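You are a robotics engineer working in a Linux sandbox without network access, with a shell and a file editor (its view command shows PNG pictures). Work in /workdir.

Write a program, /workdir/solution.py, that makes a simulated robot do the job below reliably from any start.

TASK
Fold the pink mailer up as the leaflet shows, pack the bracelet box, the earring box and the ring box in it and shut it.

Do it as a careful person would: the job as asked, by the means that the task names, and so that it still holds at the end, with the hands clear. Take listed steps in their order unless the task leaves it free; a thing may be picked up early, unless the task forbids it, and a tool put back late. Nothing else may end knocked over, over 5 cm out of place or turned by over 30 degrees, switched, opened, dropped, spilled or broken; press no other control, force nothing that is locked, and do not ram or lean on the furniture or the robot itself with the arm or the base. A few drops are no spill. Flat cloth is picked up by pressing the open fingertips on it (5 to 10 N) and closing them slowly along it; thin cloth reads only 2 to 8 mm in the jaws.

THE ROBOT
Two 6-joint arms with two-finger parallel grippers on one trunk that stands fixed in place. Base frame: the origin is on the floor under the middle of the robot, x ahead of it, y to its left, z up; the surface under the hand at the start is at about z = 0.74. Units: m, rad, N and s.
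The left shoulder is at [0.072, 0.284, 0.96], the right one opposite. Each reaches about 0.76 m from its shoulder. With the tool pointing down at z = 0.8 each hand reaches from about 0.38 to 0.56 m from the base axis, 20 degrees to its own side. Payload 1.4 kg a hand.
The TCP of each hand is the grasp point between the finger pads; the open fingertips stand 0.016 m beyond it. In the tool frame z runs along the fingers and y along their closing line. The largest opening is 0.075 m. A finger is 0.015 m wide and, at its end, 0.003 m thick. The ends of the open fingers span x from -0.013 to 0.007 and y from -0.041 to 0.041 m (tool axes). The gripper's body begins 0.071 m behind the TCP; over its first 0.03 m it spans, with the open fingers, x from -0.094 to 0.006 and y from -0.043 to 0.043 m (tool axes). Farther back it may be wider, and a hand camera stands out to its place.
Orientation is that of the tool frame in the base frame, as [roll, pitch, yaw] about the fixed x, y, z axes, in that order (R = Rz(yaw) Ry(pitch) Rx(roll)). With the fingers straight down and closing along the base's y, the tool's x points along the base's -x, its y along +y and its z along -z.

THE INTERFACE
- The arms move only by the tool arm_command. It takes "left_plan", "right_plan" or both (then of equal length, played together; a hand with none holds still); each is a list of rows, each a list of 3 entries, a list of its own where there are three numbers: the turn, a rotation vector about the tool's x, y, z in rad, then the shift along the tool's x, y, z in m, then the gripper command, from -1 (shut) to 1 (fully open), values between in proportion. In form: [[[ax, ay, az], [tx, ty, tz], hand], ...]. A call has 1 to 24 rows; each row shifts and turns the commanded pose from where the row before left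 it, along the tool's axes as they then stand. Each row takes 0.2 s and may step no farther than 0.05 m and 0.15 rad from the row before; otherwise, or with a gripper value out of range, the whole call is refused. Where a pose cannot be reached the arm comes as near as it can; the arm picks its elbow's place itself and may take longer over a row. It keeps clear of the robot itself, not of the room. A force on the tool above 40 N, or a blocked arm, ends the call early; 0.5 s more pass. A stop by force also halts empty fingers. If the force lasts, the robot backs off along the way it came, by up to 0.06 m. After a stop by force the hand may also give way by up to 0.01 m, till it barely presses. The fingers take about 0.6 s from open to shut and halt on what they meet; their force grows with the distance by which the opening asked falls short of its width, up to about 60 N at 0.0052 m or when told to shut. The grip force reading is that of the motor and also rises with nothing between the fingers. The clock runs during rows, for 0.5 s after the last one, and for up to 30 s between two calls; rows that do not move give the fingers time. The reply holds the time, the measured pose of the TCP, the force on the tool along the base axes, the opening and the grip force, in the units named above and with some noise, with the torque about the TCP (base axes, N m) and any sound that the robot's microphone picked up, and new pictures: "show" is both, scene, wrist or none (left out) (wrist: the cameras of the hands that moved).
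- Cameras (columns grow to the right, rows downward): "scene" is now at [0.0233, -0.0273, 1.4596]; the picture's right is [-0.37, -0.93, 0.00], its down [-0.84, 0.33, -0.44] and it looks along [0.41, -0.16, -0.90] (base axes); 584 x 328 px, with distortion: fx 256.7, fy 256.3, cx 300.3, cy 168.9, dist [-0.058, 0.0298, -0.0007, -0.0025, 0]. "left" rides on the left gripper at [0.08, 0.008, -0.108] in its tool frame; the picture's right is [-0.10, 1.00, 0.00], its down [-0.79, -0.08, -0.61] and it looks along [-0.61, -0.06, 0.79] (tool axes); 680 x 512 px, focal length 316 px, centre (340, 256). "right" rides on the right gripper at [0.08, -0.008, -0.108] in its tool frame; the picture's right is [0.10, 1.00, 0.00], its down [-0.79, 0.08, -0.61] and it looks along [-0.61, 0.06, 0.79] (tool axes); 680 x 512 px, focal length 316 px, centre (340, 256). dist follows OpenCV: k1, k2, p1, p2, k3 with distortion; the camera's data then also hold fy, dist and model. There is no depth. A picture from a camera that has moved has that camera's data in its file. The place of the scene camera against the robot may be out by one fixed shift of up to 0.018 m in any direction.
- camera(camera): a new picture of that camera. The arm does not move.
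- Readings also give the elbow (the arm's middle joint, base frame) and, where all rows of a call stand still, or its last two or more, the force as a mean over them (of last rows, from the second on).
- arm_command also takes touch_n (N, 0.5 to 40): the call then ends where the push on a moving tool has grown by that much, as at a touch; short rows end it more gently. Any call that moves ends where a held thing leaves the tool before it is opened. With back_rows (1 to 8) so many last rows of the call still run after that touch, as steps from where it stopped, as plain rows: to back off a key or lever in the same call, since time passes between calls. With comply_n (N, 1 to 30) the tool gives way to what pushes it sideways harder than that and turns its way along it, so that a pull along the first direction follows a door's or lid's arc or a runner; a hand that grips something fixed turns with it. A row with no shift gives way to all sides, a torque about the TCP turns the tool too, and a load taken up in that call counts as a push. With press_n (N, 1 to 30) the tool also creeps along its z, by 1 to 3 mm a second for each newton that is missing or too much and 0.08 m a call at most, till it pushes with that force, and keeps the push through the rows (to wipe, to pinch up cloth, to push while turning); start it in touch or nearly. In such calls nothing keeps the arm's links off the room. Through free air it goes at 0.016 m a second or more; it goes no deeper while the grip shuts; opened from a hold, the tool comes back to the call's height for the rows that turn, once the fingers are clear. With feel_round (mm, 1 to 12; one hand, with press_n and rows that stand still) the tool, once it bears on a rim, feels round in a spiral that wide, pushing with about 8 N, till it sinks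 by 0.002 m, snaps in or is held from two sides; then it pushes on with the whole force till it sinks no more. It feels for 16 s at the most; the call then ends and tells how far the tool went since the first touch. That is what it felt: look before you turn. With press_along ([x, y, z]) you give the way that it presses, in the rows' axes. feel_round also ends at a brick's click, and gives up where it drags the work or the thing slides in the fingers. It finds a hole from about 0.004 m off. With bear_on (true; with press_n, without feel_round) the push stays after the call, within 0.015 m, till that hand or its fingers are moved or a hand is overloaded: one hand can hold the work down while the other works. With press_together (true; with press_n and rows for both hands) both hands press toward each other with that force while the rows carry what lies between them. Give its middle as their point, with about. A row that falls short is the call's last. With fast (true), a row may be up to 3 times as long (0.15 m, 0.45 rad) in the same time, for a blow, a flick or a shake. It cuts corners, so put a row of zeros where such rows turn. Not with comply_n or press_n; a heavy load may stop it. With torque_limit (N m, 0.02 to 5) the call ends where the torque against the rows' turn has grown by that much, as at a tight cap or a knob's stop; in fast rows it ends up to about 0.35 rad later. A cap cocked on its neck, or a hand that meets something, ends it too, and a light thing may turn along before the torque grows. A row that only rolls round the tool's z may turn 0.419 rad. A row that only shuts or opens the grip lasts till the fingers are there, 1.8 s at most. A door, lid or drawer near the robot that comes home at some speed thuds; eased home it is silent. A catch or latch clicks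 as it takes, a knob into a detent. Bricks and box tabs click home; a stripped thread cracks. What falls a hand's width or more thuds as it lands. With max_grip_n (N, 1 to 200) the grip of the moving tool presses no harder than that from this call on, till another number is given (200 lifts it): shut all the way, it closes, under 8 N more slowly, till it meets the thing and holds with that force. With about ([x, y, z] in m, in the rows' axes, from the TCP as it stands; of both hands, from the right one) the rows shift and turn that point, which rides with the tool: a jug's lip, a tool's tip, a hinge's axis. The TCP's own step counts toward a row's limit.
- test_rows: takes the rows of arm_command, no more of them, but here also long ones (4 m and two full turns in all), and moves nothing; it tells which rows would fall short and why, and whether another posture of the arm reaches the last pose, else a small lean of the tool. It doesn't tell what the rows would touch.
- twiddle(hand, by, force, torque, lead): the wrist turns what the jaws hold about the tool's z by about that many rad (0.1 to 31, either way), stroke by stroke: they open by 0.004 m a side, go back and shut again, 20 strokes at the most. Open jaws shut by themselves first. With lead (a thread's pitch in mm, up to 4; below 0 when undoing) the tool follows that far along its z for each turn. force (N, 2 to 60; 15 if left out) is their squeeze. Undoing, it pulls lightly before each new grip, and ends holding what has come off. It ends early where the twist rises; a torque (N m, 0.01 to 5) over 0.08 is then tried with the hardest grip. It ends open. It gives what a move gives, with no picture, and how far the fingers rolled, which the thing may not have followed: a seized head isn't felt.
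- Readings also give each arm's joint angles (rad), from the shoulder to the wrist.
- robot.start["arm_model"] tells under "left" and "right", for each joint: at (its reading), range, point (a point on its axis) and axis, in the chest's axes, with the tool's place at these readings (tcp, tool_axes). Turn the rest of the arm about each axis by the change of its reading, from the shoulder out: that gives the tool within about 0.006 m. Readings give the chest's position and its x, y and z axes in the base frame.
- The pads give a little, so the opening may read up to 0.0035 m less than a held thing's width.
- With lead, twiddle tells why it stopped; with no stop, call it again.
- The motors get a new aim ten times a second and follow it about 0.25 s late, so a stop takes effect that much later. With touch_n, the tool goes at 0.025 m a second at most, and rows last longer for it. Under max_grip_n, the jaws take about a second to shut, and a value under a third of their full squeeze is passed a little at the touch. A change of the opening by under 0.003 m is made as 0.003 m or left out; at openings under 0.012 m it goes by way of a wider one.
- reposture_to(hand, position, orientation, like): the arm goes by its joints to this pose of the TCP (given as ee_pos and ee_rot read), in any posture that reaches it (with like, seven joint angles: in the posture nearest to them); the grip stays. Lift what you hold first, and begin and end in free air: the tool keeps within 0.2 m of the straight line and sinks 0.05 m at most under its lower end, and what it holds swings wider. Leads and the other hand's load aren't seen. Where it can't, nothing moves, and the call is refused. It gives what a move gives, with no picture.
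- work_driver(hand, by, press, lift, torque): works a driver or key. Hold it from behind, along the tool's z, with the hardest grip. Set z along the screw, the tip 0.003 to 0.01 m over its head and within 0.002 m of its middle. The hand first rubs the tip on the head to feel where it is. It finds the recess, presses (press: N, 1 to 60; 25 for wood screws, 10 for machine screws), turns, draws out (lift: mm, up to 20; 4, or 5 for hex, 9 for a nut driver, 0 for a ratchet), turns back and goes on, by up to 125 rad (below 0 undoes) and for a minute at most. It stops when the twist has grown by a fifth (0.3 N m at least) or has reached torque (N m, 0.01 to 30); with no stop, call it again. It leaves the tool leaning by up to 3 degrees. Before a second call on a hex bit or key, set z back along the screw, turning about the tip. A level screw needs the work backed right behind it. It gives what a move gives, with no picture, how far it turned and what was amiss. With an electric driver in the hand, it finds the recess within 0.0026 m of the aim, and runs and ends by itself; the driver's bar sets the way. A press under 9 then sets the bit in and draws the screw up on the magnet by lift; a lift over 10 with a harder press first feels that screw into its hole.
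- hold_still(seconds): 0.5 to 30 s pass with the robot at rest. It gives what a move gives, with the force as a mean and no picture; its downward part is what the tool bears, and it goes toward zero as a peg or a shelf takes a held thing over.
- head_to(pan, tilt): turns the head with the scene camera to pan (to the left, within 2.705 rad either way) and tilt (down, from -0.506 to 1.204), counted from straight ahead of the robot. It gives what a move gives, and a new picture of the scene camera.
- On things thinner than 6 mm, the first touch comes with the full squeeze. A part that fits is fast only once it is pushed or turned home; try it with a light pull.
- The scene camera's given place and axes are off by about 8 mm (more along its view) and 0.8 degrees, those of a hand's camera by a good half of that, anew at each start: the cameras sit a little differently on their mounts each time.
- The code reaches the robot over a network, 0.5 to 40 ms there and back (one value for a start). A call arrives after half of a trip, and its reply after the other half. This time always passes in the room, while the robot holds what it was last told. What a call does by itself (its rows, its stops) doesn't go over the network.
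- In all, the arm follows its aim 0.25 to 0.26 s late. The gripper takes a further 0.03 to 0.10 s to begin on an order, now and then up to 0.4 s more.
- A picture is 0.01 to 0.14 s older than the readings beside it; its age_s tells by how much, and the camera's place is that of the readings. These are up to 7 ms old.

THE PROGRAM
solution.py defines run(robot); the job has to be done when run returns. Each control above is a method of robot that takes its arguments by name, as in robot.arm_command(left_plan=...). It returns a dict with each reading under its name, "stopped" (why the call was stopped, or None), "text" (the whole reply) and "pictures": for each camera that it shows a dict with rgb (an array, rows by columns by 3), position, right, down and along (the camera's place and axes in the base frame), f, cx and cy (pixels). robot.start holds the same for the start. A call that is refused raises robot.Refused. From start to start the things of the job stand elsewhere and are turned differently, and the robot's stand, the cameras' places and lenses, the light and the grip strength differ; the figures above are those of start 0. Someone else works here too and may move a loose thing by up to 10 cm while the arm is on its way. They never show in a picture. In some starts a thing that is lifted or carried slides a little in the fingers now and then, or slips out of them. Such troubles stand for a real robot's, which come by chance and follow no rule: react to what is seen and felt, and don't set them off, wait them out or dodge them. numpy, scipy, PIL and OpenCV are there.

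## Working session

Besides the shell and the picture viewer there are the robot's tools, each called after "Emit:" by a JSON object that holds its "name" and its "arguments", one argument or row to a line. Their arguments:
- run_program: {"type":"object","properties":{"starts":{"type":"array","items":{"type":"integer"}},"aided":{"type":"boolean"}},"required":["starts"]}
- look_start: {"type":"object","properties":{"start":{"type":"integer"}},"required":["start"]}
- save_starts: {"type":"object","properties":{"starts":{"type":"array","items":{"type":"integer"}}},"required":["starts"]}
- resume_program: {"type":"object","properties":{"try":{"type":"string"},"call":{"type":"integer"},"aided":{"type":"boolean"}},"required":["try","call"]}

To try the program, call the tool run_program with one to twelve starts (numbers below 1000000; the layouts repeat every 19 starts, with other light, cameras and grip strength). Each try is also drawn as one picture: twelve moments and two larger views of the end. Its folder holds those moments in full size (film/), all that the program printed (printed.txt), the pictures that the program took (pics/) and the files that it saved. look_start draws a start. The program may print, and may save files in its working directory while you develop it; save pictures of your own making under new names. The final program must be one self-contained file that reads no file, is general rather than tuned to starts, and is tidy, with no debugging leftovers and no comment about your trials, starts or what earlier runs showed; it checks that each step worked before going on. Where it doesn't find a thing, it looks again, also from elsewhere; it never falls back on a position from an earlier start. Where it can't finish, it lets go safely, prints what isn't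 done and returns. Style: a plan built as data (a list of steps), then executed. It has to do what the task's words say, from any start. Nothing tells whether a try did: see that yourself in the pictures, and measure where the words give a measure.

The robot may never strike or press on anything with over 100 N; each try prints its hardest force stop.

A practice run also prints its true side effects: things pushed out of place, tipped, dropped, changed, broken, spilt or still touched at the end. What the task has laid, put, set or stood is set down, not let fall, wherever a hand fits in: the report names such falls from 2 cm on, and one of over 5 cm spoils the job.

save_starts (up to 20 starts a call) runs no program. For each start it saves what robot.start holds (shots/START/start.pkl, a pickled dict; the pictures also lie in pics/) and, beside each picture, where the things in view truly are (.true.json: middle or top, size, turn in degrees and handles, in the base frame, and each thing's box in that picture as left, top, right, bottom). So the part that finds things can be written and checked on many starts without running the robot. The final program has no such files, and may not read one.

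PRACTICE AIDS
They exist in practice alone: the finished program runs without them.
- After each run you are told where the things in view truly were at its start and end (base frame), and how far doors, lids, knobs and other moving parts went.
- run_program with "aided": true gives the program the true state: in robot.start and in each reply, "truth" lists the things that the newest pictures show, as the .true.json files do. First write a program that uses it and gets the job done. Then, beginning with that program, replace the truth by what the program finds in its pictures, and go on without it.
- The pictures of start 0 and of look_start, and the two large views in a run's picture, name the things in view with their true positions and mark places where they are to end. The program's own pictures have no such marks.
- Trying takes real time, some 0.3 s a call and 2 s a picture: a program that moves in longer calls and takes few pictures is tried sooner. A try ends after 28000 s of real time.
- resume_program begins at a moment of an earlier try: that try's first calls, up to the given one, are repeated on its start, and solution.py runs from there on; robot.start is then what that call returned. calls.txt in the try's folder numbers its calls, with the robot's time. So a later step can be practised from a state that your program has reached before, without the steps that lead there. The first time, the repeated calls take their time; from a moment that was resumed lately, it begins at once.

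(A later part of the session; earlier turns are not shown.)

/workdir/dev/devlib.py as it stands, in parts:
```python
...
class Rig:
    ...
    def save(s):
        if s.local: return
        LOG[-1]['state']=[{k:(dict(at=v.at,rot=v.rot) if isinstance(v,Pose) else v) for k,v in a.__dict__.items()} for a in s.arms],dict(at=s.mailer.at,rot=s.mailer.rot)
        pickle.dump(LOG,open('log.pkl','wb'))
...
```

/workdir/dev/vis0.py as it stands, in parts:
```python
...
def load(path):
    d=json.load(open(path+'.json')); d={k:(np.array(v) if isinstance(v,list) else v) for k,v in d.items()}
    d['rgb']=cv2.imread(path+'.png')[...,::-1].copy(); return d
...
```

```bash
cd /workdir/dev; for f in e30.py e33.py e34.py e38.py e39.py loc.py mk.py f3 f4 flt ana.py mont.py crop.py reach.py; do echo "--- $f"; cat $f; done; cat sim.py
```

```text
--- e30.py
LOCAL=dict(mailer=(330,0,-10),rest={'right lid wing':17,'right inner wall':18,'left inner wall':18});VIEWS=((250,15),)
def run(robot):
    global SHOW
    SHOW='scene';g=Rig(robot);L,R=g.arms;g.track()
    g.quiet=True;front_crease(g,R,L);g.track();g.quiet=False;back_fold(g,R,L);g.quiet=True;ready(g,L,R);g.track()
    grasp_side(g,L);carry(g,on_table(400,0,0));release_side(g);ready(g,L);g.track()
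    g.quiet=False;front_fold(g,R,L);g.quiet=True;unhold(g);ready(g,L,R);g.angle.update({'front wall':82,'back wall':80});g.track()
    for P,H in((R,L),(L,R)):
        hold(g,H,0,H.sign*45,aim(H.sign,100,95,27))
        g.quiet=False;ear_fold(g,P,H,'back',142);g.quiet=True;ready(g,P);unhold(g);g.track()
        ear_turn(g,P,H);unhold(g);ready(g,P,H);g.track()
--- e33.py
LOCAL=dict(mailer=(400,0,0),rest={'right lid wing':18,'back wall':79,'lid':-15,'front wall':83,'right inner wall':20,'left inner wall':20,'right front ear':85,'left front ear':85,'right back ear':85,'left back ear':85});VIEWS=((180,5),(270,5))
def run(robot):
    global SHOW
    g=Rig(robot);L,R=g.arms;g.angle={'back wall':70,'lid':-13,'front wall':83};g.track();SHOW='scene'
    side_raise(g,R,L);unhold(g);ear_press(g,L);side_close(g,R,lambda:ear_release(g,L));ready(g,L,R);g.track()
    side_raise(g,L,R);side_close(g,L);unhold(g);ready(g,L,R,show='both')
--- e34.py
LOCAL=dict(mailer=(426,-19,10),latched=('right',),rest={'right lid wing':18,'back wall':85,'lid':-15,'front wall':85,'right inner wall':95,'right outer wall':89,'right wall top':84,'left inner wall':20,'right front ear':90,'left front ear':85,'right back ear':90,'left back ear':85});VIEWS=((180,5),(270,5))
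def run(robot):
    global SHOW
    g=Rig(robot);L,R=g.arms;g.angle={'back wall':88,'lid':-13,'front wall':88};g.track();SHOW='scene'
    ready(g,L,R);g.track()
    side_raise(g,L,R);side_close(g,L);unhold(g);ready(g,L,R,show='both');g.track()
--- e38.py
LOCAL=dict(mailer=(380,0,0),muf=.4,gsm=4e-7,latched=('right','left'),rest={'right lid wing':14,'back wall':88,'lid':-15,'front wall':88,**{s+k:v for s in('left','right') for k,v in {' inner wall':95,' outer wall':89,' wall top':84,' front ear':90,' back ear':90}.items()}});VIEWS=((180,5),(270,5))
def run(robot):
    global SHOW
    g=Rig(robot);L,R=g.arms;g.angle={'lid':-16};SHOW='scene'
    if g.local: g.track()
    if g.local: ready(g,L,R)
    g.angle['right lid wing']=14
    if g.local: lid_hold(g,L);wing_crease(g,R)
    tuck_crease(g,R);off=backstop(g,R);wing_turn(g,L);off();g.angle['tuck flap']=g.angle.get('tuck flap',60) if not g.local else 60
    tuck_take(g,R,L);lid_close(g,L,R);ready(g,L,R,show='both');g.track();dwell(g)
--- e39.py
def run(robot):
    global SHOW
    g=Rig(robot);L,R=g.arms;SHOW='scene';P=R
    g.call('hold_still',seconds=30);g.look(track=False);g.call('hold_still',seconds=30);g.look(track=False)
    g.go(P,wing_grip(P,LU,90),wing_grip(P,LU,72),wing_grip(P,LU,72,40),wing_grip(P,LU,72,40,60),max_grip_n=200,tag='back',show=SHOW)
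    g.call('hold_still',seconds=5);g.look(track=False)
--- loc.py
#!/usr/bin/env python3
# loc.py exp.py [key=value ...]: run an experiment on my own model
import sys,os,time,numpy as np
from sim import *
src=open('core.py').read()+open('panels.py').read()+open('devlib.py').read()+open('folds.py').read()+'STATE=None\nBASE=0\n'+open(sys.argv[1]).read()
G={};exec(compile(src,'exp','exec'),G);G['Arm'].SAG=np.zeros(6)
kw=dict(G.get('LOCAL',{}));views=G.get('VIEWS',((200,30),))
for a in sys.argv[2:]:
    k,v=a.split('=',1)
    if k.isupper(): G[k]=eval(v)
    else: kw[k]=eval(v)
os.chdir('/tmp');t=time.time();r=Sim(**kw)
try: G['run'](r)
finally:
    if r.shots: r.picture(G.get('VIEWS',views))
    print('end',G['angles'](r.reply()),'sim %.0fs real %.0fs'%(r.d.time,time.time()-t))
--- mk.py
#!/usr/bin/env python3
# mk.py exp.py [run call]
import sys,glob,pickle,base64,re,py_compile
src=open('core.py').read()+open('panels.py').read()+open('devlib.py').read()+open('folds.py').read()
state='STATE=None\nBASE=0\n'
if len(sys.argv)>2:
    d=sorted(glob.glob('/workdir/runs/'+sys.argv[2]+'*'))[-1];n=int(sys.argv[3])
    log=pickle.load(open(d+'/log.pkl','rb'));base=int(re.search(r'^BASE=(\d+)',open(d+'/solution.py').read(),re.M).group(1))
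    st=log[n-base-1]['state']
    src=src.replace("""[Arm(k,robot.start) for k in('left','right')] if STATE is None else pickle.loads(base64.b64decode(STATE))[0]""","""[revive(d) for d in pickle.loads(base64.b64decode(STATE))[0]]""").replace("s.mailer=pickle.loads(base64.b64decode(STATE))[1]","s.mailer=Pose(**pickle.loads(base64.b64decode(STATE))[1])")
    state='STATE=%r\nBASE=%d\ndef revive(d):\n    a=Arm.__new__(Arm);a.__dict__={k:(Pose(**v) if isinstance(v,dict) else v) for k,v in d.items()};return a\n'%(base64.b64encode(pickle.dumps(st)),n)
    print(d.split('/')[-1],n)
open('../solution.py','w').write(src+state+open(sys.argv[1]).read());py_compile.compile('../solution.py',doraise=True)
--- f3
#!/bin/bash
sed -E 's/[LR](be|fe|i|o|t)=[0-9]* //g; s/ [bf]=[0-9]*//g; s/[lr][bf]e~[lr][oi]w:[0-9]* *//g; s/base~[lr][bf]e:[0-9]* *//g; s/[lr][bf]e~[lr]wt:[0-9]* *//g' | ./flt ${1:-260}
--- f4
#!/bin/bash
sed -E 's/[LR][pm][012]~(lid|[lr]lw):[0-9]* *//g; s/bw~[lr]wt:[0-9]* *//g' | ./f3 ${1:-260}
--- flt
#!/bin/bash
sed -E 's/ w-?0//g; s/[LR][pm]0~base:[0-9]*//g; s/ M[0-9,-]* -?[0-9]* t0/&/; s/  +/ /g' | cut -c1-${1:-230}
--- ana.py
import pickle,glob,re,numpy as np,core
from core import *
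exec(open('/workdir/dev/panels.py').read())
np.set_printoptions(precision=1,suppress=True,linewidth=200)
def revive(d):
    a=Arm.__new__(Arm);a.__dict__={k:(Pose(**v) if isinstance(v,dict) else v) for k,v in d.items()};return a
def load(run):
    d=sorted(glob.glob('/workdir/runs/'+run+'*'))[-1];base=int(re.search(r'^BASE=(\d+)',open(d+'/solution.py').read(),re.M).group(1))
    out={}
    for i,o in enumerate(pickle.load(open(d+'/log.pkl','rb'))):
        o['arms']=[revive(x) for x in o['state'][0]];o['M']=Pose(**o['state'][1]);o['dir']=d;out[base+i+1]=o
    return out
def ik(a,T,q):
    q=q.copy()
    for _ in range(8):
        b,P,A=a.chain(q);q=q+np.linalg.solve(np.r_[np.radians(np.cross(A,b.at-P)).T,A.T],b.change_to(T))
    return q
--- mont.py
import sys,glob
from PIL import Image, ImageDraw
# usage: mont.py run cols scale name1 name2 ...   (wrist pictures are turned 180 deg)
run=sorted(glob.glob('/workdir/runs/'+sys.argv[1]+'*'))[-1]; cols=int(sys.argv[2]); sc=float(sys.argv[3])
fs=[]
for n in sys.argv[4:]: fs+=sorted(glob.glob(run+'/pics/'+n+'*.png'))
ims=[]
for f in fs:
    im=Image.open(f).convert('RGB')
    if 'scene' not in f: im=im.rotate(180)
    im=im.resize((int(im.width*sc),int(im.height*sc)),Image.LANCZOS)
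    ImageDraw.Draw(im).text((3,3),f.split('/')[-1][:-4],fill=(255,255,0)); ims.append(im)
W=max(i.width for i in ims);H=max(i.height for i in ims)
out=Image.new('RGB',(W*min(cols,len(ims)),H*((len(ims)+cols-1)//cols)))
for k,i in enumerate(ims): out.paste(i,((k%cols)*W,(k//cols)*H))
out.save('/tmp/a.png'); print(out.size)
--- crop.py
import sys,glob
from PIL import Image, ImageDraw
# usage: crop.py run cols scale x0 y0 x1 y1 names...
run=sorted(glob.glob('/workdir/runs/'+sys.argv[1]+'*'))[-1]; cols=int(sys.argv[2]); sc=float(sys.argv[3]); box=tuple(map(int,sys.argv[4:8]))
fs=[]
for n in sys.argv[8:]: fs+=sorted(glob.glob(run+'/pics/'+n+'*.png'))
ims=[]
for f in fs:
    im=Image.open(f).convert('RGB')
    if 'scene' not in f: im=im.rotate(180)
    im=im.crop(box)
    im=im.resize((int(im.width*sc),int(im.height*sc)),Image.LANCZOS)
    ImageDraw.Draw(im).text((3,3),f.split('/')[-1][:-4],fill=(255,255,0)); ims.append(im)
W=max(i.width for i in ims);H=max(i.height for i in ims)
out=Image.new('RGB',(W*min(cols,len(ims)),H*((len(ims)+cols-1)//cols)))
for k,i in enumerate(ims): out.paste(i,((k%cols)*W,(k//cols)*H))
out.save('/tmp/a.png'); print(out.size)
--- reach.py
import pickle,numpy as np
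src=open('/workdir/dev/core.py').read()+open('/workdir/dev/panels.py').read()+open('/workdir/dev/devlib.py').read()+open('/workdir/dev/folds.py').read()
exec(src)
st=pickle.load(open('/workdir/shots/13/start.pkl','rb'));L,R=Arm('left',st),Arm('right',st)
def margin(P,way,M):
    q=P.solve(Pose((330,P.sign*220,900),aim(P.sign,180,90,25)),P.joints)[0];worst=99;E=0;wj=0
    for w in way:
        rot=M.rot@w[1];G=Pose(M@w[0]-rot@w[2],rot);q,e=P.solve(G,q);m=np.minimum(q-P.limits[:,0],P.limits[:,1]-q)
        if m.min()<worst: worst,wj=m.min(),m.argmin()
        E=max(E,e)
    return '%3.0f(j%d)'%(worst,wj) if E<1 else '  x%-4.0f'%E
# my own rough model of the robot and the blank, for planning
import mujoco,pickle,numpy as np,cv2
from scipy.spatial import ConvexHull
from scipy.spatial.transform import Rotation as Rot
import core; from core import *
exec(open('/workdir/dev/panels.py').read())
S=lambda a:' '.join('%.6g'%v for v in np.ravel(a))
def box(x0,x1,y0,y1,z0,z1): return np.array([(x,y,z) for x in(x0,x1) for y in(y0,y1) for z in(z0,z1)],float)
def rod(a,b,r):
    d=unit(b-a);u=unit(np.cross(d,(.3,.5,.8)));v=np.cross(d,u);t=np.linspace(0,2*np.pi,10)[:-1]
    ring=r*(np.outer(np.cos(t),u)+np.outer(np.sin(t),v));return np.r_[a+ring,b+ring]
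def sl(z,x0,x1,t): return [(x,y,z) for x in(x0,x1) for y in(0,t)]
FING=[np.array(sl(16,-6,6,3)+sl(4,-13,6.5,5),float),np.array(sl(4,-13,6.5,5)+sl(-25,-41,7,12),float),np.array(sl(-25,-41,7,12)+sl(-45,-74,7,22)+sl(-62,-94,7,22),float)]
STIFF={'front wall':20,'back wall':20,'lid':18,'tuck flap':10,'ear':6.0,'wing':6.5,'wall top':19}
PARTS=('body','motor','cam','wrist','wrist2','p1','m1','p2','m2')
class Refused(Exception): pass
class Sim:
    Refused=Refused
    def __init__(s,mailer=(380,0,0),rest={},muf=.8,muc=.5,err=0,seed=0,latched=(),neg=-170,boxes=(),upper={},top=14.5,hard=.03,gsm=6e-7):
        STIFF['wall top']=top;s.hard=hard
        st=pickle.load(open('/workdir/shots/13/start.pkl','rb'));s.start=st;s.rng=np.random.default_rng(seed);s.err=err
        core.Arm.SAG=np.zeros(6);s.arms={k:Arm(k,st) for k in('left','right')};meshes=[];s.shapes={}
        def geom(name,v,fr,col,ct=1,ca=1,mass=0,pr=0):
            meshes.append(f'<mesh name="{name}" vertex="{S(v/1e3)}"/>');s.shapes[name]=(v,ConvexHull(v).simplices,col)
            return f'<geom name="{name}" type="mesh" mesh="{name}" friction="{fr} .002 0" contype="{ct}" conaffinity="{ca}" mass="{mass}" priority="{pr}"/>'
        W='';act='';eq=''
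        for k,a in s.arms.items():
            K=k[0].upper();ct,ca=(2,5) if k=='left' else (4,3);P=a.points;T=a.tool;col=(200,160,120) if k=='left' else (120,180,120)
            G=lambda n,v,fr=.6:geom(K+n,v,fr,col,ct,ca,pr=2)
            cen=np.r_[(P[:4]+P[1:5])/2,[P[5],T@(-40,0,-100)]]
            for j in range(6):
                W+=f'<body name="{K}{j}" gravcomp="1"><inertial pos="{S(cen[j]/1e3)}" mass="{max(.2,a.MASSES[j])}" diaginertia=".002 .002 .002"/><joint name="{K}{j}" pos="{S(P[j]/1e3)}" axis="{S(a.axes[j])}" armature="{.03 if j<3 else .004}" damping="{(6,12,6,.9,.8,.4)[j]}" frictionloss="{(.3,.8,.35,.06,.05,.04)[j]}" solimpfriction=".99 .999 .001" solreffriction=".004 1"/>'
                act+=f'<position joint="{K}{j}" kp="{(100,250,100,20,17,10)[j]}"/>'
                if j==1: W+=G('upper',rod(P[1],P[2],38))
                if j==2: W+=G('fore',rod(P[2]+(P[3]-P[2])*.1,P[3],35))
                if j==3: W+=G('wrist',rod(P[3]-a.axes[3]*35,P[3]+a.axes[3]*35,32))+G('wrist2',rod(P[4]-a.axes[4]*10,P[4]+a.axes[4]*70,30))
            W+=G('body',T@box(-94,6,-47,47,-85,-62))+G('motor',T@rod(vec(-44,0,-85),vec(-44,0,-195),28))+G('cam',T@(box(-21,21,-21,21,-21,21)@ry(-37).T+(88,8*a.sign,-118)))+G('bar',T@rod(vec(-20,0,-140),vec(80,0,-140),7))
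            for n,g in(('p',1),('m',-1)):
                W+=f'<body name="{K}{n}" gravcomp="1"><inertial pos="{S(T@(0,0,-40)/1e3)}" mass=".1" diaginertia="1e-4 1e-4 1e-4"/><joint name="{K}{n}" type="slide" axis="{S(T.rot[:,1]*g)}" range="0 .0375" armature=".5" damping="60" solreflimit=".004 1"/>'
                W+=''.join(G(n+str(i),T@(f*(1,g,1)),muf) for i,f in enumerate(FING))+'</body>'
            act+=f'<position joint="{K}p" kp="40000" forcerange="-120 120"/>';eq+=f'<joint joint1="{K}p" joint2="{K}m" solref=".003 1" solimp=".99 .999 .001"/>'
            W+='</body>'*6
        def panel(n):
            par,c,u,o=PANELS[n];v=np.array([(x,y,z) for x,y in o for z in(0,3)]);area=ConvexHull(o).volume
            if n.endswith('ear'): v[:,0]=np.sign(v[:,0])*np.maximum(abs(v[:,0]),60.2)
            k=next((v_ for k_,v_ in STIFF.items() if n.endswith(k_)),12.3)*.0573
            j='<freejoint/>' if not par else f'<joint name="{n}" pos="{S(c/1e3)}" axis="{S(np.cross(u,UP))}" stiffness="{k}" damping="{k*.012}" frictionloss="{k*.01}" solimpfriction=".9999 .9999 .001" solreffriction=".004 1" armature="5e-5" range="{np.radians(neg)} 3" solreflimit=".004 1"/>'
            return f'<body name="{n}">'+j+geom(n,v,muc,(190,150,240),mass=area*gsm*(1.5 if not par else 1))+''.join(panel(m) for m in PANELS if PANELS[m][0]==n)+'</body>'
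        W+=panel('base')+geom('table',box(180,900,-600,600,700,740),.65,(150,200,220),pr=1)
        for i,(sz,at) in enumerate(boxes): W+=f'<body pos="{S(np.array(at)/1e3)}"><freejoint/>'+geom('box%d'%i,box(*np.outer(sz,(-.5,.5)).ravel()),.5,(200,200,0),mass=.03)+'</body>'
        ex=""+"".join(f'<exclude body1="base" body2="{d} inner wall"/>' for d in('left','right'))
        s.m=m=mujoco.MjModel.from_xml_string(f'<mujoco><compiler angle="radian"/><option timestep=".001" integrator="implicitfast" cone="elliptic" impratio="10"/><default><geom solref=".003 1" solimp=".97 .995 .001"/></default><asset>{"".join(meshes)}</asset><worldbody>{W}</worldbody><contact>{ex}</contact><equality>{eq}</equality><actuator>{act}</actuator></mujoco>')
        s.d=d=mujoco.MjData(m);s.d2=mujoco.MjData(m);s.names=[n for n in PANELS if n!='base'];s.hq=np.array([m.joint(n).qposadr[0] for n in s.names]);s.bq=m.jnt_qposadr[m.body('base').jntadr[0]]
        M=on_table(*mailer);d.qpos[s.bq:s.bq+7]=np.r_[M.at/1e3,Rot.from_matrix(M.rot).as_quat(scalar_first=True)]
        r0=np.array([rest.get(n,0) for n in s.names],float);d.qpos[s.hq]=np.radians(r0);s.hj=np.array([m.joint(n).id for n in s.names]);s.hd=m.jnt_dofadr[s.hj];s.k0=m.jnt_stiffness[s.hj].copy();s.c=np.where(r0>75,.65,.55);s.set=np.array([upper.get(n,r) for n,r in zip(s.names,r0)],float)/s.c;s.worn=abs(s.set);s.latched=set(latched);s.cmd={};s.shots=[];s.touch={};s.peak=np.zeros(len(s.hq));s.off={}
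        for i,(k,a) in enumerate(s.arms.items()):
            q=a.solve(Pose((250,a.sign*380,976),DOWN),a.joints)[0];s.cmd[k]=[a.chain(q)[0],q,75.];s.off[k]=s.rng.normal(size=6)*err*vec(.12,.1,.12,.15,.15,.3)
            d.qpos[8*i:8*i+8]=np.r_[np.radians(q-a.zero+s.off[k]),.0375,.0375];d.ctrl[7*i:7*i+7]=d.qpos[8*i:8*i+7]
        s.run(300);s.start=dict(st,**s.reply(),local=s);s.start['pictures']=st['pictures'];s.touch={}
    def run(s,n,goal=None):
        m,d=s.m,s.d
        if goal is not None: d.ctrl[6::7]=np.where(goal[6::7]>d.qpos[6:16:8],np.maximum(d.ctrl[6::7],d.qpos[6:16:8]),d.ctrl[6::7])
        c0=d.ctrl.copy();f=np.zeros(6)
        for i in range(0,n,10):
            if goal is not None:
                c=c0+(goal-c0)*(i+10)/n;c[6::7]=d.ctrl[6::7]+np.clip(goal[6::7]-d.ctrl[6::7],-.0007,.0007);d.ctrl[:]=c
            q=d.qpos[s.hq];y=.216;s.peak=np.maximum(s.peak,np.degrees(q))
            qd=np.degrees(q);s.set=np.where(qd-10.5>s.set,qd-10.5,np.where(qd+10.5<s.c*s.set*.5,(qd+10.5)/np.where(qd>-10.5,s.c*.5,1),s.set));s.worn=np.maximum(s.worn,abs(s.set));s.c=np.minimum(.65,s.c+.00012*((s.set>3)&(qd>s.set+5)))
            band=.6+.059*s.worn;kk=s.k0*(10.5+s.hard*s.worn)/(10.5+(1-s.c)*s.worn+2*band-1.2)
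            m.qpos_spring[s.hq]=np.radians(s.c*s.set-np.sign(s.set)*(band-.6));m.jnt_stiffness[s.hj]=kk;m.dof_frictionloss[s.hd]=kk*np.radians(band)
            for side in('left','right'):
                ix=[s.names.index(side+n) for n in(' outer wall',' wall top',' inner wall')]
                if side not in s.latched and q[ix[1]]+q[ix[2]]+q[ix[0]]>4.67 and q[ix[1]]>1.4: s.latched.add(side);s.heard='heard: click, click'
                if side in s.latched:
                    m.qpos_spring[s.hq[ix]]=np.radians([89.6,84,95.5])
                    for j in ix: m.joint(s.names[j]).stiffness=6;m.joint(s.names[j]).damping=.1
            mujoco.mj_step(m,d,10)
            if i%50==0:
                for j in range(d.ncon):
                    a,b=sorted((m.geom(d.contact[j].geom1).name,m.geom(d.contact[j].geom2).name))
                    if a=='table' or b=='table' and a[0] not in 'LR': continue
                    mujoco.mj_contactForce(m,d,j,f)
                    if f[0]>.3: s.touch[a,b]=max(s.touch.get((a,b),0),f[0])
    def reply(s):
        d=s.d;o=dict(stopped=None,text='',pictures={},time_s=d.time,dry2=1)
        for i,(k,a) in enumerate(s.arms.items()):
            q=np.degrees(d.qpos[8*i:8*i+6])+a.zero-s.off[k];T,P,A=a.chain(q);J=np.r_[np.cross(A,(T.at-P)/1e3).T,A.T]
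            o.update({k+'_ee_pos':T.at/1e3,k+'_ee_rot':Rot.from_matrix(T.rot).as_euler('xyz'),k+'_joint angles':np.insert(np.radians(q),2,0),k+'_width':2*d.qpos[8*i+6],k+'_wrist_force':-np.linalg.solve(J.T,d.actuator_force[7*i:7*i+6])[:3],k+'_torque':-np.linalg.solve(J.T,d.actuator_force[7*i:7*i+6])[3:],k+'_grip_force':-d.actuator_force[7*i+6]/2})
        R=d.body('base').xmat.reshape(3,3)
        o['truth']=[dict(name='pink mailer',centre=d.body('base').xpos.copy(),yaw=np.degrees(np.arctan2(R[1,0],R[0,0]))-90,tilt=np.degrees(np.arccos(min(1,R[2,2]))))]+[dict(name='pink mailer '+n,now=np.degrees(d.qpos[j]),pivot=d.xanchor[s.m.joint(n).id].copy()) for n,j in zip(s.names,s.hq)]
        return o
    def reposture_to(s,hand,position,orientation,like):
        T=Pose(1e3*np.array(position),Rot.from_euler('xyz',orientation).as_matrix());a=s.arms[hand];i=list(s.arms).index(hand);q=a.solve(T,s.cmd[hand][1])[0];s.cmd[hand][:2]=T,q
        goal=s.d.ctrl.copy();goal[7*i:7*i+6]=np.radians(q-a.zero+s.off[hand]);s.run(500,goal);return s.reply()
    bear={};heard=''
    def arm_command(s,show=None,max_grip_n=None,press_n=None,bear_on=False,**kw):
        s.bear={k:v for k,v in s.bear.items() if k+'_plan' not in kw}
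        if press_n: s.bear.update({k:(press_n+2,s.cmd[k][0].rot@np.array(kw['press_along'])) for k in s.arms if k+'_plan' in kw})
        o=s.rows(show,max_grip_n,**kw)
        if press_n and not bear_on: s.bear={k:v for k,v in s.bear.items() if k+'_plan' not in kw}
        return o
    def rows(s,show,max_grip_n,**kw):
        n=max(len(kw.get(k+'_plan',[])) for k in s.arms);text=''
        for r in range(n):
            goal=s.d.ctrl.copy();shut=False
            for i,(k,a) in enumerate(s.arms.items()):
                if k in s.bear:
                    s.cmd[k][0]=s.cmd[k][0].shifted(s.bear[k][1]*np.clip(.2*(s.bear[k][0]+s.reply()[k+'_wrist_force']@s.bear[k][1]),-4,4));s.cmd[k][1]=a.solve(*s.cmd[k][:2])[0];goal[7*i:7*i+6]=np.radians(s.cmd[k][1]-a.zero+s.off[k])
                if k+'_plan' in kw:
                    if max_grip_n and (s.cmd[k][2]>0 or 2*max_grip_n>-s.m.actuator_forcerange[7*i+6,0]): s.m.actuator_forcerange[7*i+6]=(-2*min(60,max_grip_n),120)
                    t,sh,g=kw[k+'_plan'][r];assert np.linalg.norm(t)<=.15 and np.linalg.norm(sh)<=.05
                    T=s.cmd[k][0]@Pose(1e3*np.array(sh),exp_rot(np.degrees(t)));q,e=a.solve(T,s.cmd[k][1]);w=(g+1)*37.5
                    shut|=w!=s.cmd[k][2] and np.linalg.norm(sh)<1e-5 and np.linalg.norm(t)<1e-4;s.cmd[k]=[T,q,w]
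                    if e>2: text='out of reach'
                    goal[7*i:7*i+7]=np.r_[np.radians(q-a.zero+s.off[k]),(w if w else -5)/2e3]
            s.run(700 if shut else 200,goal)
            s.d2.qpos[:]=s.d.qpos;s.d2.qpos[:6]=goal[:6];s.d2.qpos[8:14]=goal[7:13];mujoco.mj_kinematics(s.m,s.d2)
            for nm,(v,_,_) in s.shapes.items():
                if nm[0] in'LR' and nm[1:] not in('upper','fore'):
                    b=s.d2.body(s.m.geom(nm).bodyid[0]);w=v@b.xmat.reshape(3,3).T+b.xpos*1e3;cam=nm[1:] in('cam','bar');w=w[w[:,2]<(845 if cam else 890)]
                    if len(w) and w[:,0].min()<(156 if cam else 184): s.touch[nm,'KEEP']=max(s.touch.get((nm,'KEEP'),0),(156 if cam else 184)-w[:,0].min())
            near=min((1e3*mujoco.mj_geomDistance(s.m,s.d2,s.m.geom('L'+a).id,s.m.geom('R'+b).id,.03,None) or 30,a,b) for a in PARTS for b in PARTS)
            if near[0]<20: s.touch['L'+near[1],'R'+near[2]+'!']=max(s.touch.get(('L'+near[1],'R'+near[2]+'!'),0),20-near[0])
        s.run(400,goal);o=s.reply();o['text']=text+s.heard;s.heard=''
        if show: s.snap()
        return o
    def camera(s,camera): return s.reply()
    def hold_still(s,seconds): s.run(int(min(seconds,10)*1000));return s.reply()
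    def head_to(s,**k): return s.reply()
    def contacts(s):
        ab=lambda n:n if n[0] in 'LR' else ''.join(w[0] for w in n.split()) if ' ' in n else n
        t=' '.join('%s~%s:%.0f'%(ab(a),ab(b),f) for (a,b),f in sorted(s.touch.items()));s.touch={};return t
    def snap(s,tag=''):
        tri=[];d=s.d
        for n,(v,fs,col) in s.shapes.items():
            if n in('table','plate') or n[1:] in('upper','fore','wrist','wrist2'): continue
            b=d.body(s.m.geom(n).bodyid[0]);w=v@b.xmat.reshape(3,3).T+b.xpos*1e3;tri+=[(w[f],col) for f in fs]
        s.shots.append((tri,d.body('base').xpos*1e3))
    def picture(s,views=((200,30),),size=230,span=380,cols=6):
        ims=[];c=s.shots[0][1]+(0,0,70)
        for i,(tri,_) in enumerate(s.shots):
            col_=[]
            for az,el in views:
                e=rz(az)@ry(-el)@vec(1,0,0);r=unit(np.cross(UP,e));R=np.array([r,np.cross(r,e),e]);im=np.full((size,size,3),235,np.uint8);zb=np.full((size,size),-1e9)
                for w,col in tri:
                    p=(w-c)@R.T*size/span;p[:,:2]+=size/2;n=np.cross(p[1]-p[0],p[2]-p[0])
                    if abs(n[2])<1e-6: continue
                    mk=np.zeros((size,size),np.uint8);cv2.fillConvexPoly(mk,(p[:,:2]*16).astype(np.int32),1,shift=4);y,x=np.nonzero(mk)
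                    z=np.clip(p[0,2]-(n[0]*(x-p[0,0])+n[1]*(y-p[0,1]))/n[2],p[:,2].min(),p[:,2].max());ok=z>zb[y,x];zb[y[ok],x[ok]]=z[ok]
                    im[y[ok],x[ok]]=np.array(col)*(.5+.5*abs(unit(n)@unit(vec(.4,-.6,.7))))
                col_.append(im)
            im=np.vstack(col_);cv2.putText(im,str(i),(3,14),0,.5,(0,0,0),1);ims.append(im)
        cols=min(cols,len(ims));ims+=[ims[0]*0]*(-len(ims)%cols)
        cv2.imwrite('/tmp/a.png',np.vstack([np.hstack(ims[i:i+cols]) for i in range(0,len(ims),cols)]))
```

```bash
cd /workdir/dev; cat vis0.py; ls ../runs | tr '\n' ' '; ls ../runs/062*/pics ../runs/061*/pics ../runs/066*/pics | grep png | tr '\n' ' '; python3 - <<'E'
import json
d=json.load(open('/workdir/shots/13/pics/000_scene.true.json'))
for t in (d if isinstance(d,list) else d.get('things',d)): print(t)
E
```

```text
import numpy as np, cv2, json, glob, pickle
from scipy.spatial.transform import Rotation as Rot
from scipy.optimize import least_squares
from scipy.ndimage import map_coordinates
np.set_printoptions(precision=2,suppress=True,linewidth=200)
def rv(v): return Rot.from_rotvec(v).as_matrix()
def load(path):
    d=json.load(open(path+'.json')); d={k:(np.array(v) if isinstance(v,list) else v) for k,v in d.items()}
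    d['rgb']=cv2.imread(path+'.png')[...,::-1].copy(); return d
def pinkness(rgb):
    x=np.log(cv2.GaussianBlur(rgb.astype(np.float32),(0,0),0.6)+6)
    return x[...,0]+x[...,2]-2*x[...,1]
def campose(p):
    R=Rot.from_matrix(np.c_[p['right'],p['down'],p['along']]).as_matrix()
    return R,np.array(p['position'])*1e3
def project(p,R,t,P):
    c=(P-t)@R; z=np.maximum(c[:,2],1); x=c[:,0]/z;y=c[:,1]/z
    if p.get('dist') is not None:
        k1,k2,p1,p2,k3=p['dist']; r=np.minimum(x*x+y*y,3); s=1+k1*r+k2*r*r+k3*r**3
        x,y=x*s+2*p1*x*y+p2*(r+2*x*x),y*s+p1*(r+2*y*y)+2*p2*x*y
    return np.c_[p['f']*x+p['cx']-.5,p.get('fy',p['f'])*y+p['cy']-.5]
HALF=[(-116.8,12),(-116.8,89),None,(-114.4,95),(-112.5,117.3),(-98.9,141.5),(-62,141.5),None,(-57.6,144),(-57.6,154),None,(-53.7,156),(-50.7,218.5),None,(-49,218.8),(-41,218.8),None,(-17,218.8),(17,218.8),None,(41,218.8),(49,218.8),None,(50.7,218.5),(53.7,156),None,(57.6,154),(57.6,144),None,(62,141.5),(98.9,141.5),(112.7,117.3),(114.4,95),None,(122.2,94.4),(129.3,105.7),(140.4,116.5),(153.6,126.1),(165.8,133.2),(201.6,133.3),(219.7,82.5),None,(230,77),(261.3,77),(270.6,73.6),(277.1,67.7),(281.1,58.6),(281.1,0)]
def samples(half,step=4):
    P=[];T=[];I=[]
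    for i,(a,b) in enumerate(zip(half,half[1:])):
        if a is None or b is None: continue
        a=np.array(a,float);b=np.array(b,float);L=np.linalg.norm(b-a);n=max(1,int(L/step))
        for s in (np.arange(n)+.5)/n:
            for m in (1,-1):
                q=a+(b-a)*s; d=(b-a)/L
                P.append([q[0],m*q[1],3]);T.append([-d[1],m*d[0],0]);I.append((i,s,m))
    return np.array(P),np.array(T),I   # T: outward normal
def measure(p,feat,R,t,P,N,win):
    u=project(p,R,t,P); tang=np.cross(N,[0,0,1.]); d=project(p,R,t,P+tang)-u; n=np.c_[d[:,1],-d[:,0]]; n/=np.linalg.norm(n,axis=1)[:,None]+1e-9
    n*=np.sign(((project(p,R,t,P+N)-u)*n).sum(1))[:,None]
    k=np.arange(-win-8,win+9); S=u[:,None]+k[None,:,None]*n[:,None]
    pk,lum=[map_coordinates(f,[S[...,1],S[...,0]],order=1,cval=np.nan) for f in feat]
    idx=np.arange(8,8+2*win+1)
    mean=lambda a,lo,hi: sum(a[:,idx+j] for j in range(lo,hi+1))/(hi-lo+1)
    inn=mean(pk,-4,-2); out=mean(pk,5,8); li=mean(lum,-4,-2); lo=mean(lum,5,8)
    g=(mean(pk,-2,-1)-mean(pk,1,2))
    ok=(inn>0.2)&(inn-out>0.25)&(lo>0.6*li)
    sc=np.where(ok,g,-1)-0.002*np.abs(k[idx]); j=sc.argmax(1); r=np.arange(len(j))
    good=(sc[r,j]>0.08)&(j>0)&(j<2*win)
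    jm=np.clip(j,1,2*win-1); a,b,c=g[r,jm-1],g[r,jm],g[r,jm+1]
    off=k[idx][j]+np.clip(np.nan_to_num(0.5*(a-c)/(a-2*b+c-1e-9)),-.7,.7)
    return good,u+off[:,None]*n,n
def features(p):
    pk=pinkness(p['rgb']); lum=cv2.GaussianBlur(p['rgb'].astype(np.float32).mean(2),(0,0),0.6)
    return pk,lum
def fit(p,R,t,P,N,wins=(40,30,20,12,6,4,3,3)):
    feat=features(p)
    for w in wins:
        good,U,n=measure(p,feat,R,t,P,N,w)
        if good.sum()<20: return None
        Pg,U,n=P[good],U[good],n[good]
        res=lambda x: np.r_[((project(p,rv(x[:3])@R,t+x[3:],Pg)-U)*n).sum(1),x[:3]*w*2,x[3:]*w*0.02]
        s=least_squares(res,np.zeros(6),loss='cauchy',f_scale=max(.5,w/5),x_scale=[.01]*3+[3]*3,max_nfev=15)
        R=rv(s.x[:3])@R;t=t+s.x[3:]
    r=s.fun[:-6]
    return R,t,good,U,n,r
def mailer_frame(c,yaw):
    return rv([0,0,np.radians(yaw+90)]),np.array([c[0]*1e3,c[1]*1e3,740])
def draw(p,R,t,P,U=None):
    im=cv2.resize(p['rgb'][...,::-1],None,fx=2,fy=2,interpolation=cv2.INTER_CUBIC)
    for u in project(p,R,t,P):
        if abs(u).max()<2000: cv2.circle(im,(int(u[0]*2+1),int(u[1]*2+1)),1,(255,0,0),-1)
    if U is not None:
        for u in U: cv2.circle(im,(int(u[0]*2+1),int(u[1]*2+1)),1,(0,255,0),-1)
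    return im
def runlog(run):
    """log entries with the picture files that belong to them"""
    d=sorted(glob.glob('/workdir/runs/'+run+'*'))[-1]; log=pickle.load(open(d+'/log.pkl','rb'))
    fs=[(f[:-5],json.load(open(f))) for f in sorted(glob.glob(d+'/pics/*.json')) if 'true' not in f]
    used=set()
    for l in log:
        l['files']={}
        for c,m in l['cams'].items():
            for f,j in fs:
                if f not in used and f.endswith(c) and np.allclose(j['position'],m['position'],atol=1e-5) and j.get('age_s')==m.get('age_s'): l['files'][c]=f;used.add(f);break
    return log
def true_mailer(log):
    d={}
    for l in log:
        for t in l.get('truth',[]): d[t['name']]=t
    K={'left inner wall':(0,191.1),'right inner wall':(0,-191.1),'left wall top':(0,157.8),'right wall top':(0,-157.8),'left front ear':(-85.6,114.9),'right front ear':(-85.6,-114.9),'left back ear':(85.6,114.9),'right back ear':(85.6,-114.9),'front wall':(-86.5,0),'back wall':(87.3,0),'lid':(172.9,0),'tuck flap':(254.3,0),'left outer wall':(0,124),'right outer wall':(0,-124)}
    a=np.array([complex(*v) for k,v in K.items() if 'pink mailer '+k in d]);b=np.array([complex(*d['pink mailer '+k]['centre'][:2])*1e3 for k in K if 'pink mailer '+k in d])
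    r=((b-b.mean())*(a-a.mean()).conj()).sum();r/=abs(r);c=b.mean()-r*a.mean()
    return rv([0,0,np.angle(r)]),np.array([c.real,c.imag,740])
002_start13 003_start14 004_start13 005_start13 006_start13 007_start6 007_start7 007_start9 008_start13 009_start13 010_start13 011_start13 012_start13 013_start13 014_start13 015_start13 016_start13 017_start13 018_start13 019_start13 020_start13 021_start13 022_start13 023_start13 024_start13 025_start13 026_start13 027_start13 028_start13 029_start13 030_start13 030_start5 031_start13 032_start13 033_start13 034_start13 035_start13 036_start13 037_start13 038_start13 039_start13 040_start13 041_start13 042_start13 043_start13 044_start13 045_start13 046_start13 047_start13 048_start13 049_start13 050_start13 051_start13 052_start13 053_start13 054_start13 055_start13 056_start13 057_start13 058_start13 059_start13 060_start13 061_start13 062_start13 063_start13 064_start13 065_start13 066_start13 337_right.png 337_scene.png 338_scene.png 340_scene.png 343_scene.png 344_scene.png 345_scene.png 346_scene.png 347_scene.png 349_scene.png 350_scene.png 352_scene.png 355_left.png 355_right.png 355_scene.png 356_scene.png 359_scene.png 360_scene.png 366_scene.png 367_scene.png 368_scene.png 369_scene.png 370_scene.png 371_scene.png 373_scene.png 374_scene.png 375_scene.png 376_scene.png 377_scene.png 378_scene.png 379_scene.png 381_scene.png 382_scene.png 383_scene.png 385_scene.png 387_scene.png 388_scene.png 389_scene.png 390_scene.png 391_scene.png 392_scene.png 393_scene.png 395_scene.png 396_scene.png 397_left.png 397_right.png 397_scene.png 400_scene.png 402_scene.png 379_scene.png 381_scene.png 382_scene.png 383_scene.png 384_scene.png 385_scene.png 387_scene.png 389_scene.png 390_scene.png 392_scene.png 393_scene.png 394_scene.png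 395_scene.png 396_scene.png 397_scene.png 398_scene.png 399_scene.png 400_scene.png 401_scene.png 402_scene.png 403_scene.png 405_scene.png 407_scene.png 408_left.png 408_right.png 408_scene.png 409_scene.png 411_scene.png {'name': 'pink mailer', 'centre': [0.421, 0.005, 0.741], 'size': [0.186, 0.113, 0.003], 'yaw': -97.0, 'tilt': 0, 'foot_top_z': [0.74, 0.743], 'box': [284, 147, 338, 179]}
{'name': 'bracelet box', 'centre': [0.419, -0.299, 0.749], 'size': [0.09, 0.045, 0.018], 'yaw': 132.0, 'tilt': 0, 'foot_top_z': [0.74, 0.758], 'box': [380, 155, 406, 176]}
{'name': 'pink mailer inside', 'top': [0.425, 0.005, 0.743], 'size': [0.142, 0.086], 'yaw': -97.0}
{'name': 'earring box', 'centre': [0.318, -0.262, 0.749], 'size': [0.055, 0.04, 0.018], 'yaw': -94.0, 'tilt': 0, 'foot_top_z': [0.74, 0.758], 'box': [378, 182, 395, 196]}
{'name': 'ring box', 'centre': [0.395, 0.36, 0.75], 'size': [0.04, 0.04, 0.02], 'yaw': -80.0, 'tilt': 0, 'foot_top_z': [0.74, 0.76], 'box': [210, 157, 223, 170]}
{'name': 'pink mailer left front ear', 'centre': [0.35, 0.129, 0.741], 'handles': [[0.356, 0.148, 0.741]], 'moves': 'turns', 'axis': [0.99, -0.12, 0.0], 'pivot': [0.345, 0.105, 0.741], 'now': -0.0, 'shut_open': [90.0, 0.0], 'box': [268, 170, 284, 186]}
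{'name': 'pink mailer right wall top', 'centre': [0.403, -0.152, 0.741], 'moves': 'turns', 'axis': [-0.99, 0.12, 0.0], 'pivot': [0.403, -0.148, 0.741], 'now': 0.0, 'shut_open': [90.0, 0.0], 'box': [351, 155, 355, 181]}
{'name': 'pink mailer right inner wall', 'centre': [0.399, -0.185, 0.741], 'handles': [[0.397, -0.207, 0.741]], 'moves': 'turns', 'axis': [-0.99, 0.12, 0.0], 'pivot': [0.403, -0.155, 0.741], 'now': 0.0, 'shut_open': [90.0, 0.0], 'box': [353, 155, 371, 182]}
{'name': 'pink mailer right outer wall', 'centre': [0.407, -0.118, 0.741], 'moves': 'turns', 'axis': [-0.99, 0.12, 0.0], 'pivot': [0.411, -0.088, 0.741], 'now': -0.0, 'shut_open': [90.0, 0.0], 'box': [334, 152, 354, 182]}
{'name': 'pink mailer right front ear', 'centre': [0.323, -0.099, 0.741], 'handles': [[0.325, -0.119, 0.741]], 'moves': 'turns', 'axis': [-0.99, 0.12, 0.0], 'pivot': [0.324, -0.074, 0.741], 'now': -0.0, 'shut_open': [90.0, 0.0], 'box': [332, 179, 348, 194]}
{'name': 'pink mailer front wall', 'centre': [0.335, 0.015, 0.741], 'moves': 'turns', 'axis': [0.12, 0.99, 0.0], 'pivot': [0.365, 0.012, 0.741], 'now': 0.0, 'shut_open': [90.0, 0.0], 'box': [281, 171, 333, 194]}
{'name': 'pink mailer left outer wall', 'centre': [0.436, 0.128, 0.741], 'moves': 'turns', 'axis': [0.99, -0.12, 0.0], 'pivot': [0.432, 0.098, 0.741], 'now': -0.0, 'shut_open': [90.0, 0.0], 'box': [268, 143, 289, 171]}
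{'name': 'pink mailer left wall top', 'centre': [0.44, 0.162, 0.741], 'moves': 'turns', 'axis': [0.99, -0.12, 0.0], 'pivot': [0.44, 0.158, 0.741], 'now': 0.0, 'shut_open': [90.0, 0.0], 'box': [270, 144, 274, 160]}
{'name': 'pink mailer right back ear', 'centre': [0.493, -0.119, 0.741], 'handles': [[0.487, -0.138, 0.741]], 'moves': 'turns', 'axis': [-0.99, 0.12, 0.0], 'pivot': [0.498, -0.094, 0.741], 'now': 0.0, 'shut_open': [90.0, 0.0], 'box': [337, 139, 351, 154]}
{'name': 'pink mailer left inner wall', 'centre': [0.444, 0.195, 0.741], 'handles': [[0.446, 0.217, 0.741]], 'moves': 'turns', 'axis': [0.99, -0.12, 0.0], 'pivot': [0.44, 0.165, 0.741], 'now': 0.0, 'shut_open': [90.0, 0.0], 'box': [252, 143, 273, 166]}
{'name': 'pink mailer left back ear', 'centre': [0.52, 0.109, 0.741], 'handles': [[0.518, 0.129, 0.741]], 'moves': 'turns', 'axis': [0.99, -0.12, 0.0], 'pivot': [0.519, 0.084, 0.741], 'now': 0.0, 'shut_open': [90.0, 0.0], 'box': [278, 133, 290, 145]}
```

```bash
cd /workdir/dev; ls ../runs/061*/pics ../runs/062*/pics ../runs/051*/pics ../runs/057*/pics| grep -E 'png|:' | tr '\n' ' '; python3 mont.py 062 2 1.3 '*_scene'
```

```text
../runs/051_start13/pics: 188_scene.png 189_scene.png 193_scene.png 194_scene.png 195_scene.png 199_scene.png 203_scene.png 204_scene.png 205_scene.png 206_scene.png 208_scene.png 209_scene.png 214_scene.png 221_scene.png 224_scene.png 225_scene.png 226_scene.png 227_scene.png 229_scene.png 230_scene.png 235_scene.png 238_scene.png 239_scene.png 240_scene.png 241_scene.png 243_scene.png 244_scene.png 245_scene.png 249_scene.png 252_scene.png 253_scene.png 254_scene.png 256_scene.png 257_scene.png 261_scene.png 264_scene.png 265_scene.png 266_scene.png 267_scene.png 269_scene.png 270_scene.png 271_scene.png 275_scene.png 278_scene.png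 279_scene.png 280_scene.png 282_scene.png 283_scene.png 287_scene.png ../runs/057_start13/pics: 325_right.png 325_scene.png 326_scene.png 327_scene.png 328_scene.png 330_scene.png 331_scene.png 332_scene.png 333_scene.png 334_scene.png 335_scene.png 336_right.png 336_scene.png ../runs/061_start13/pics: 337_right.png 337_scene.png 338_scene.png 340_scene.png 343_scene.png 344_scene.png 345_scene.png 346_scene.png 347_scene.png 349_scene.png 350_scene.png 352_scene.png 355_left.png 355_right.png 355_scene.png 356_scene.png ../runs/062_start13/pics: 359_scene.png 360_scene.png 366_scene.png 367_scene.png 368_scene.png 369_scene.png 370_scene.png 371_scene.png 373_scene.png 374_scene.png 375_scene.png 376_scene.png 377_scene.png 378_scene.png 379_scene.png 381_scene.png 382_scene.png 383_scene.png 385_scene.png 387_scene.png 388_scene.png 389_scene.png 390_scene.png 391_scene.png 392_scene.png 393_scene.png 395_scene.png 396_scene.png 397_left.png 397_right.png 397_scene.png 400_scene.png 402_scene.png (1518, 6816)
```

```bash
cd /workdir/dev; python3 - <<'E'
from PIL import Image
R='/workdir/runs/'
fs=['051_start13/pics/193_scene','051_start13/pics/245_scene','061_start13/pics/355_scene','066_start13/pics/408_scene']
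out=Image.new('RGB',(1400,1050))
for i,f in enumerate(fs):
    im=Image.open(R+f+'.png').convert('RGB').crop((190,90,430,250)).resize((700,466),Image.LANCZOS) if 0 else Image.open(R+f+'.png').convert('RGB').crop((200,90,410,250)).resize((700,525),Image.LANCZOS)
    out.paste(im,((i%2)*700,(i//2)*525))
out.save('/tmp/a.png')
fs=['061_start13/pics/355_left','061_start13/pics/355_right','066_start13/pics/408_left','066_start13/pics/408_right']
out=Image.new('RGB',(1360,1024))
for i,f in enumerate(fs): out.paste(Image.open(R+f+'.png').convert('RGB').rotate(180),((i%2)*680,(i//2)*512))
out.save('/tmp/b.png')
E
```

```text
(no output)
```

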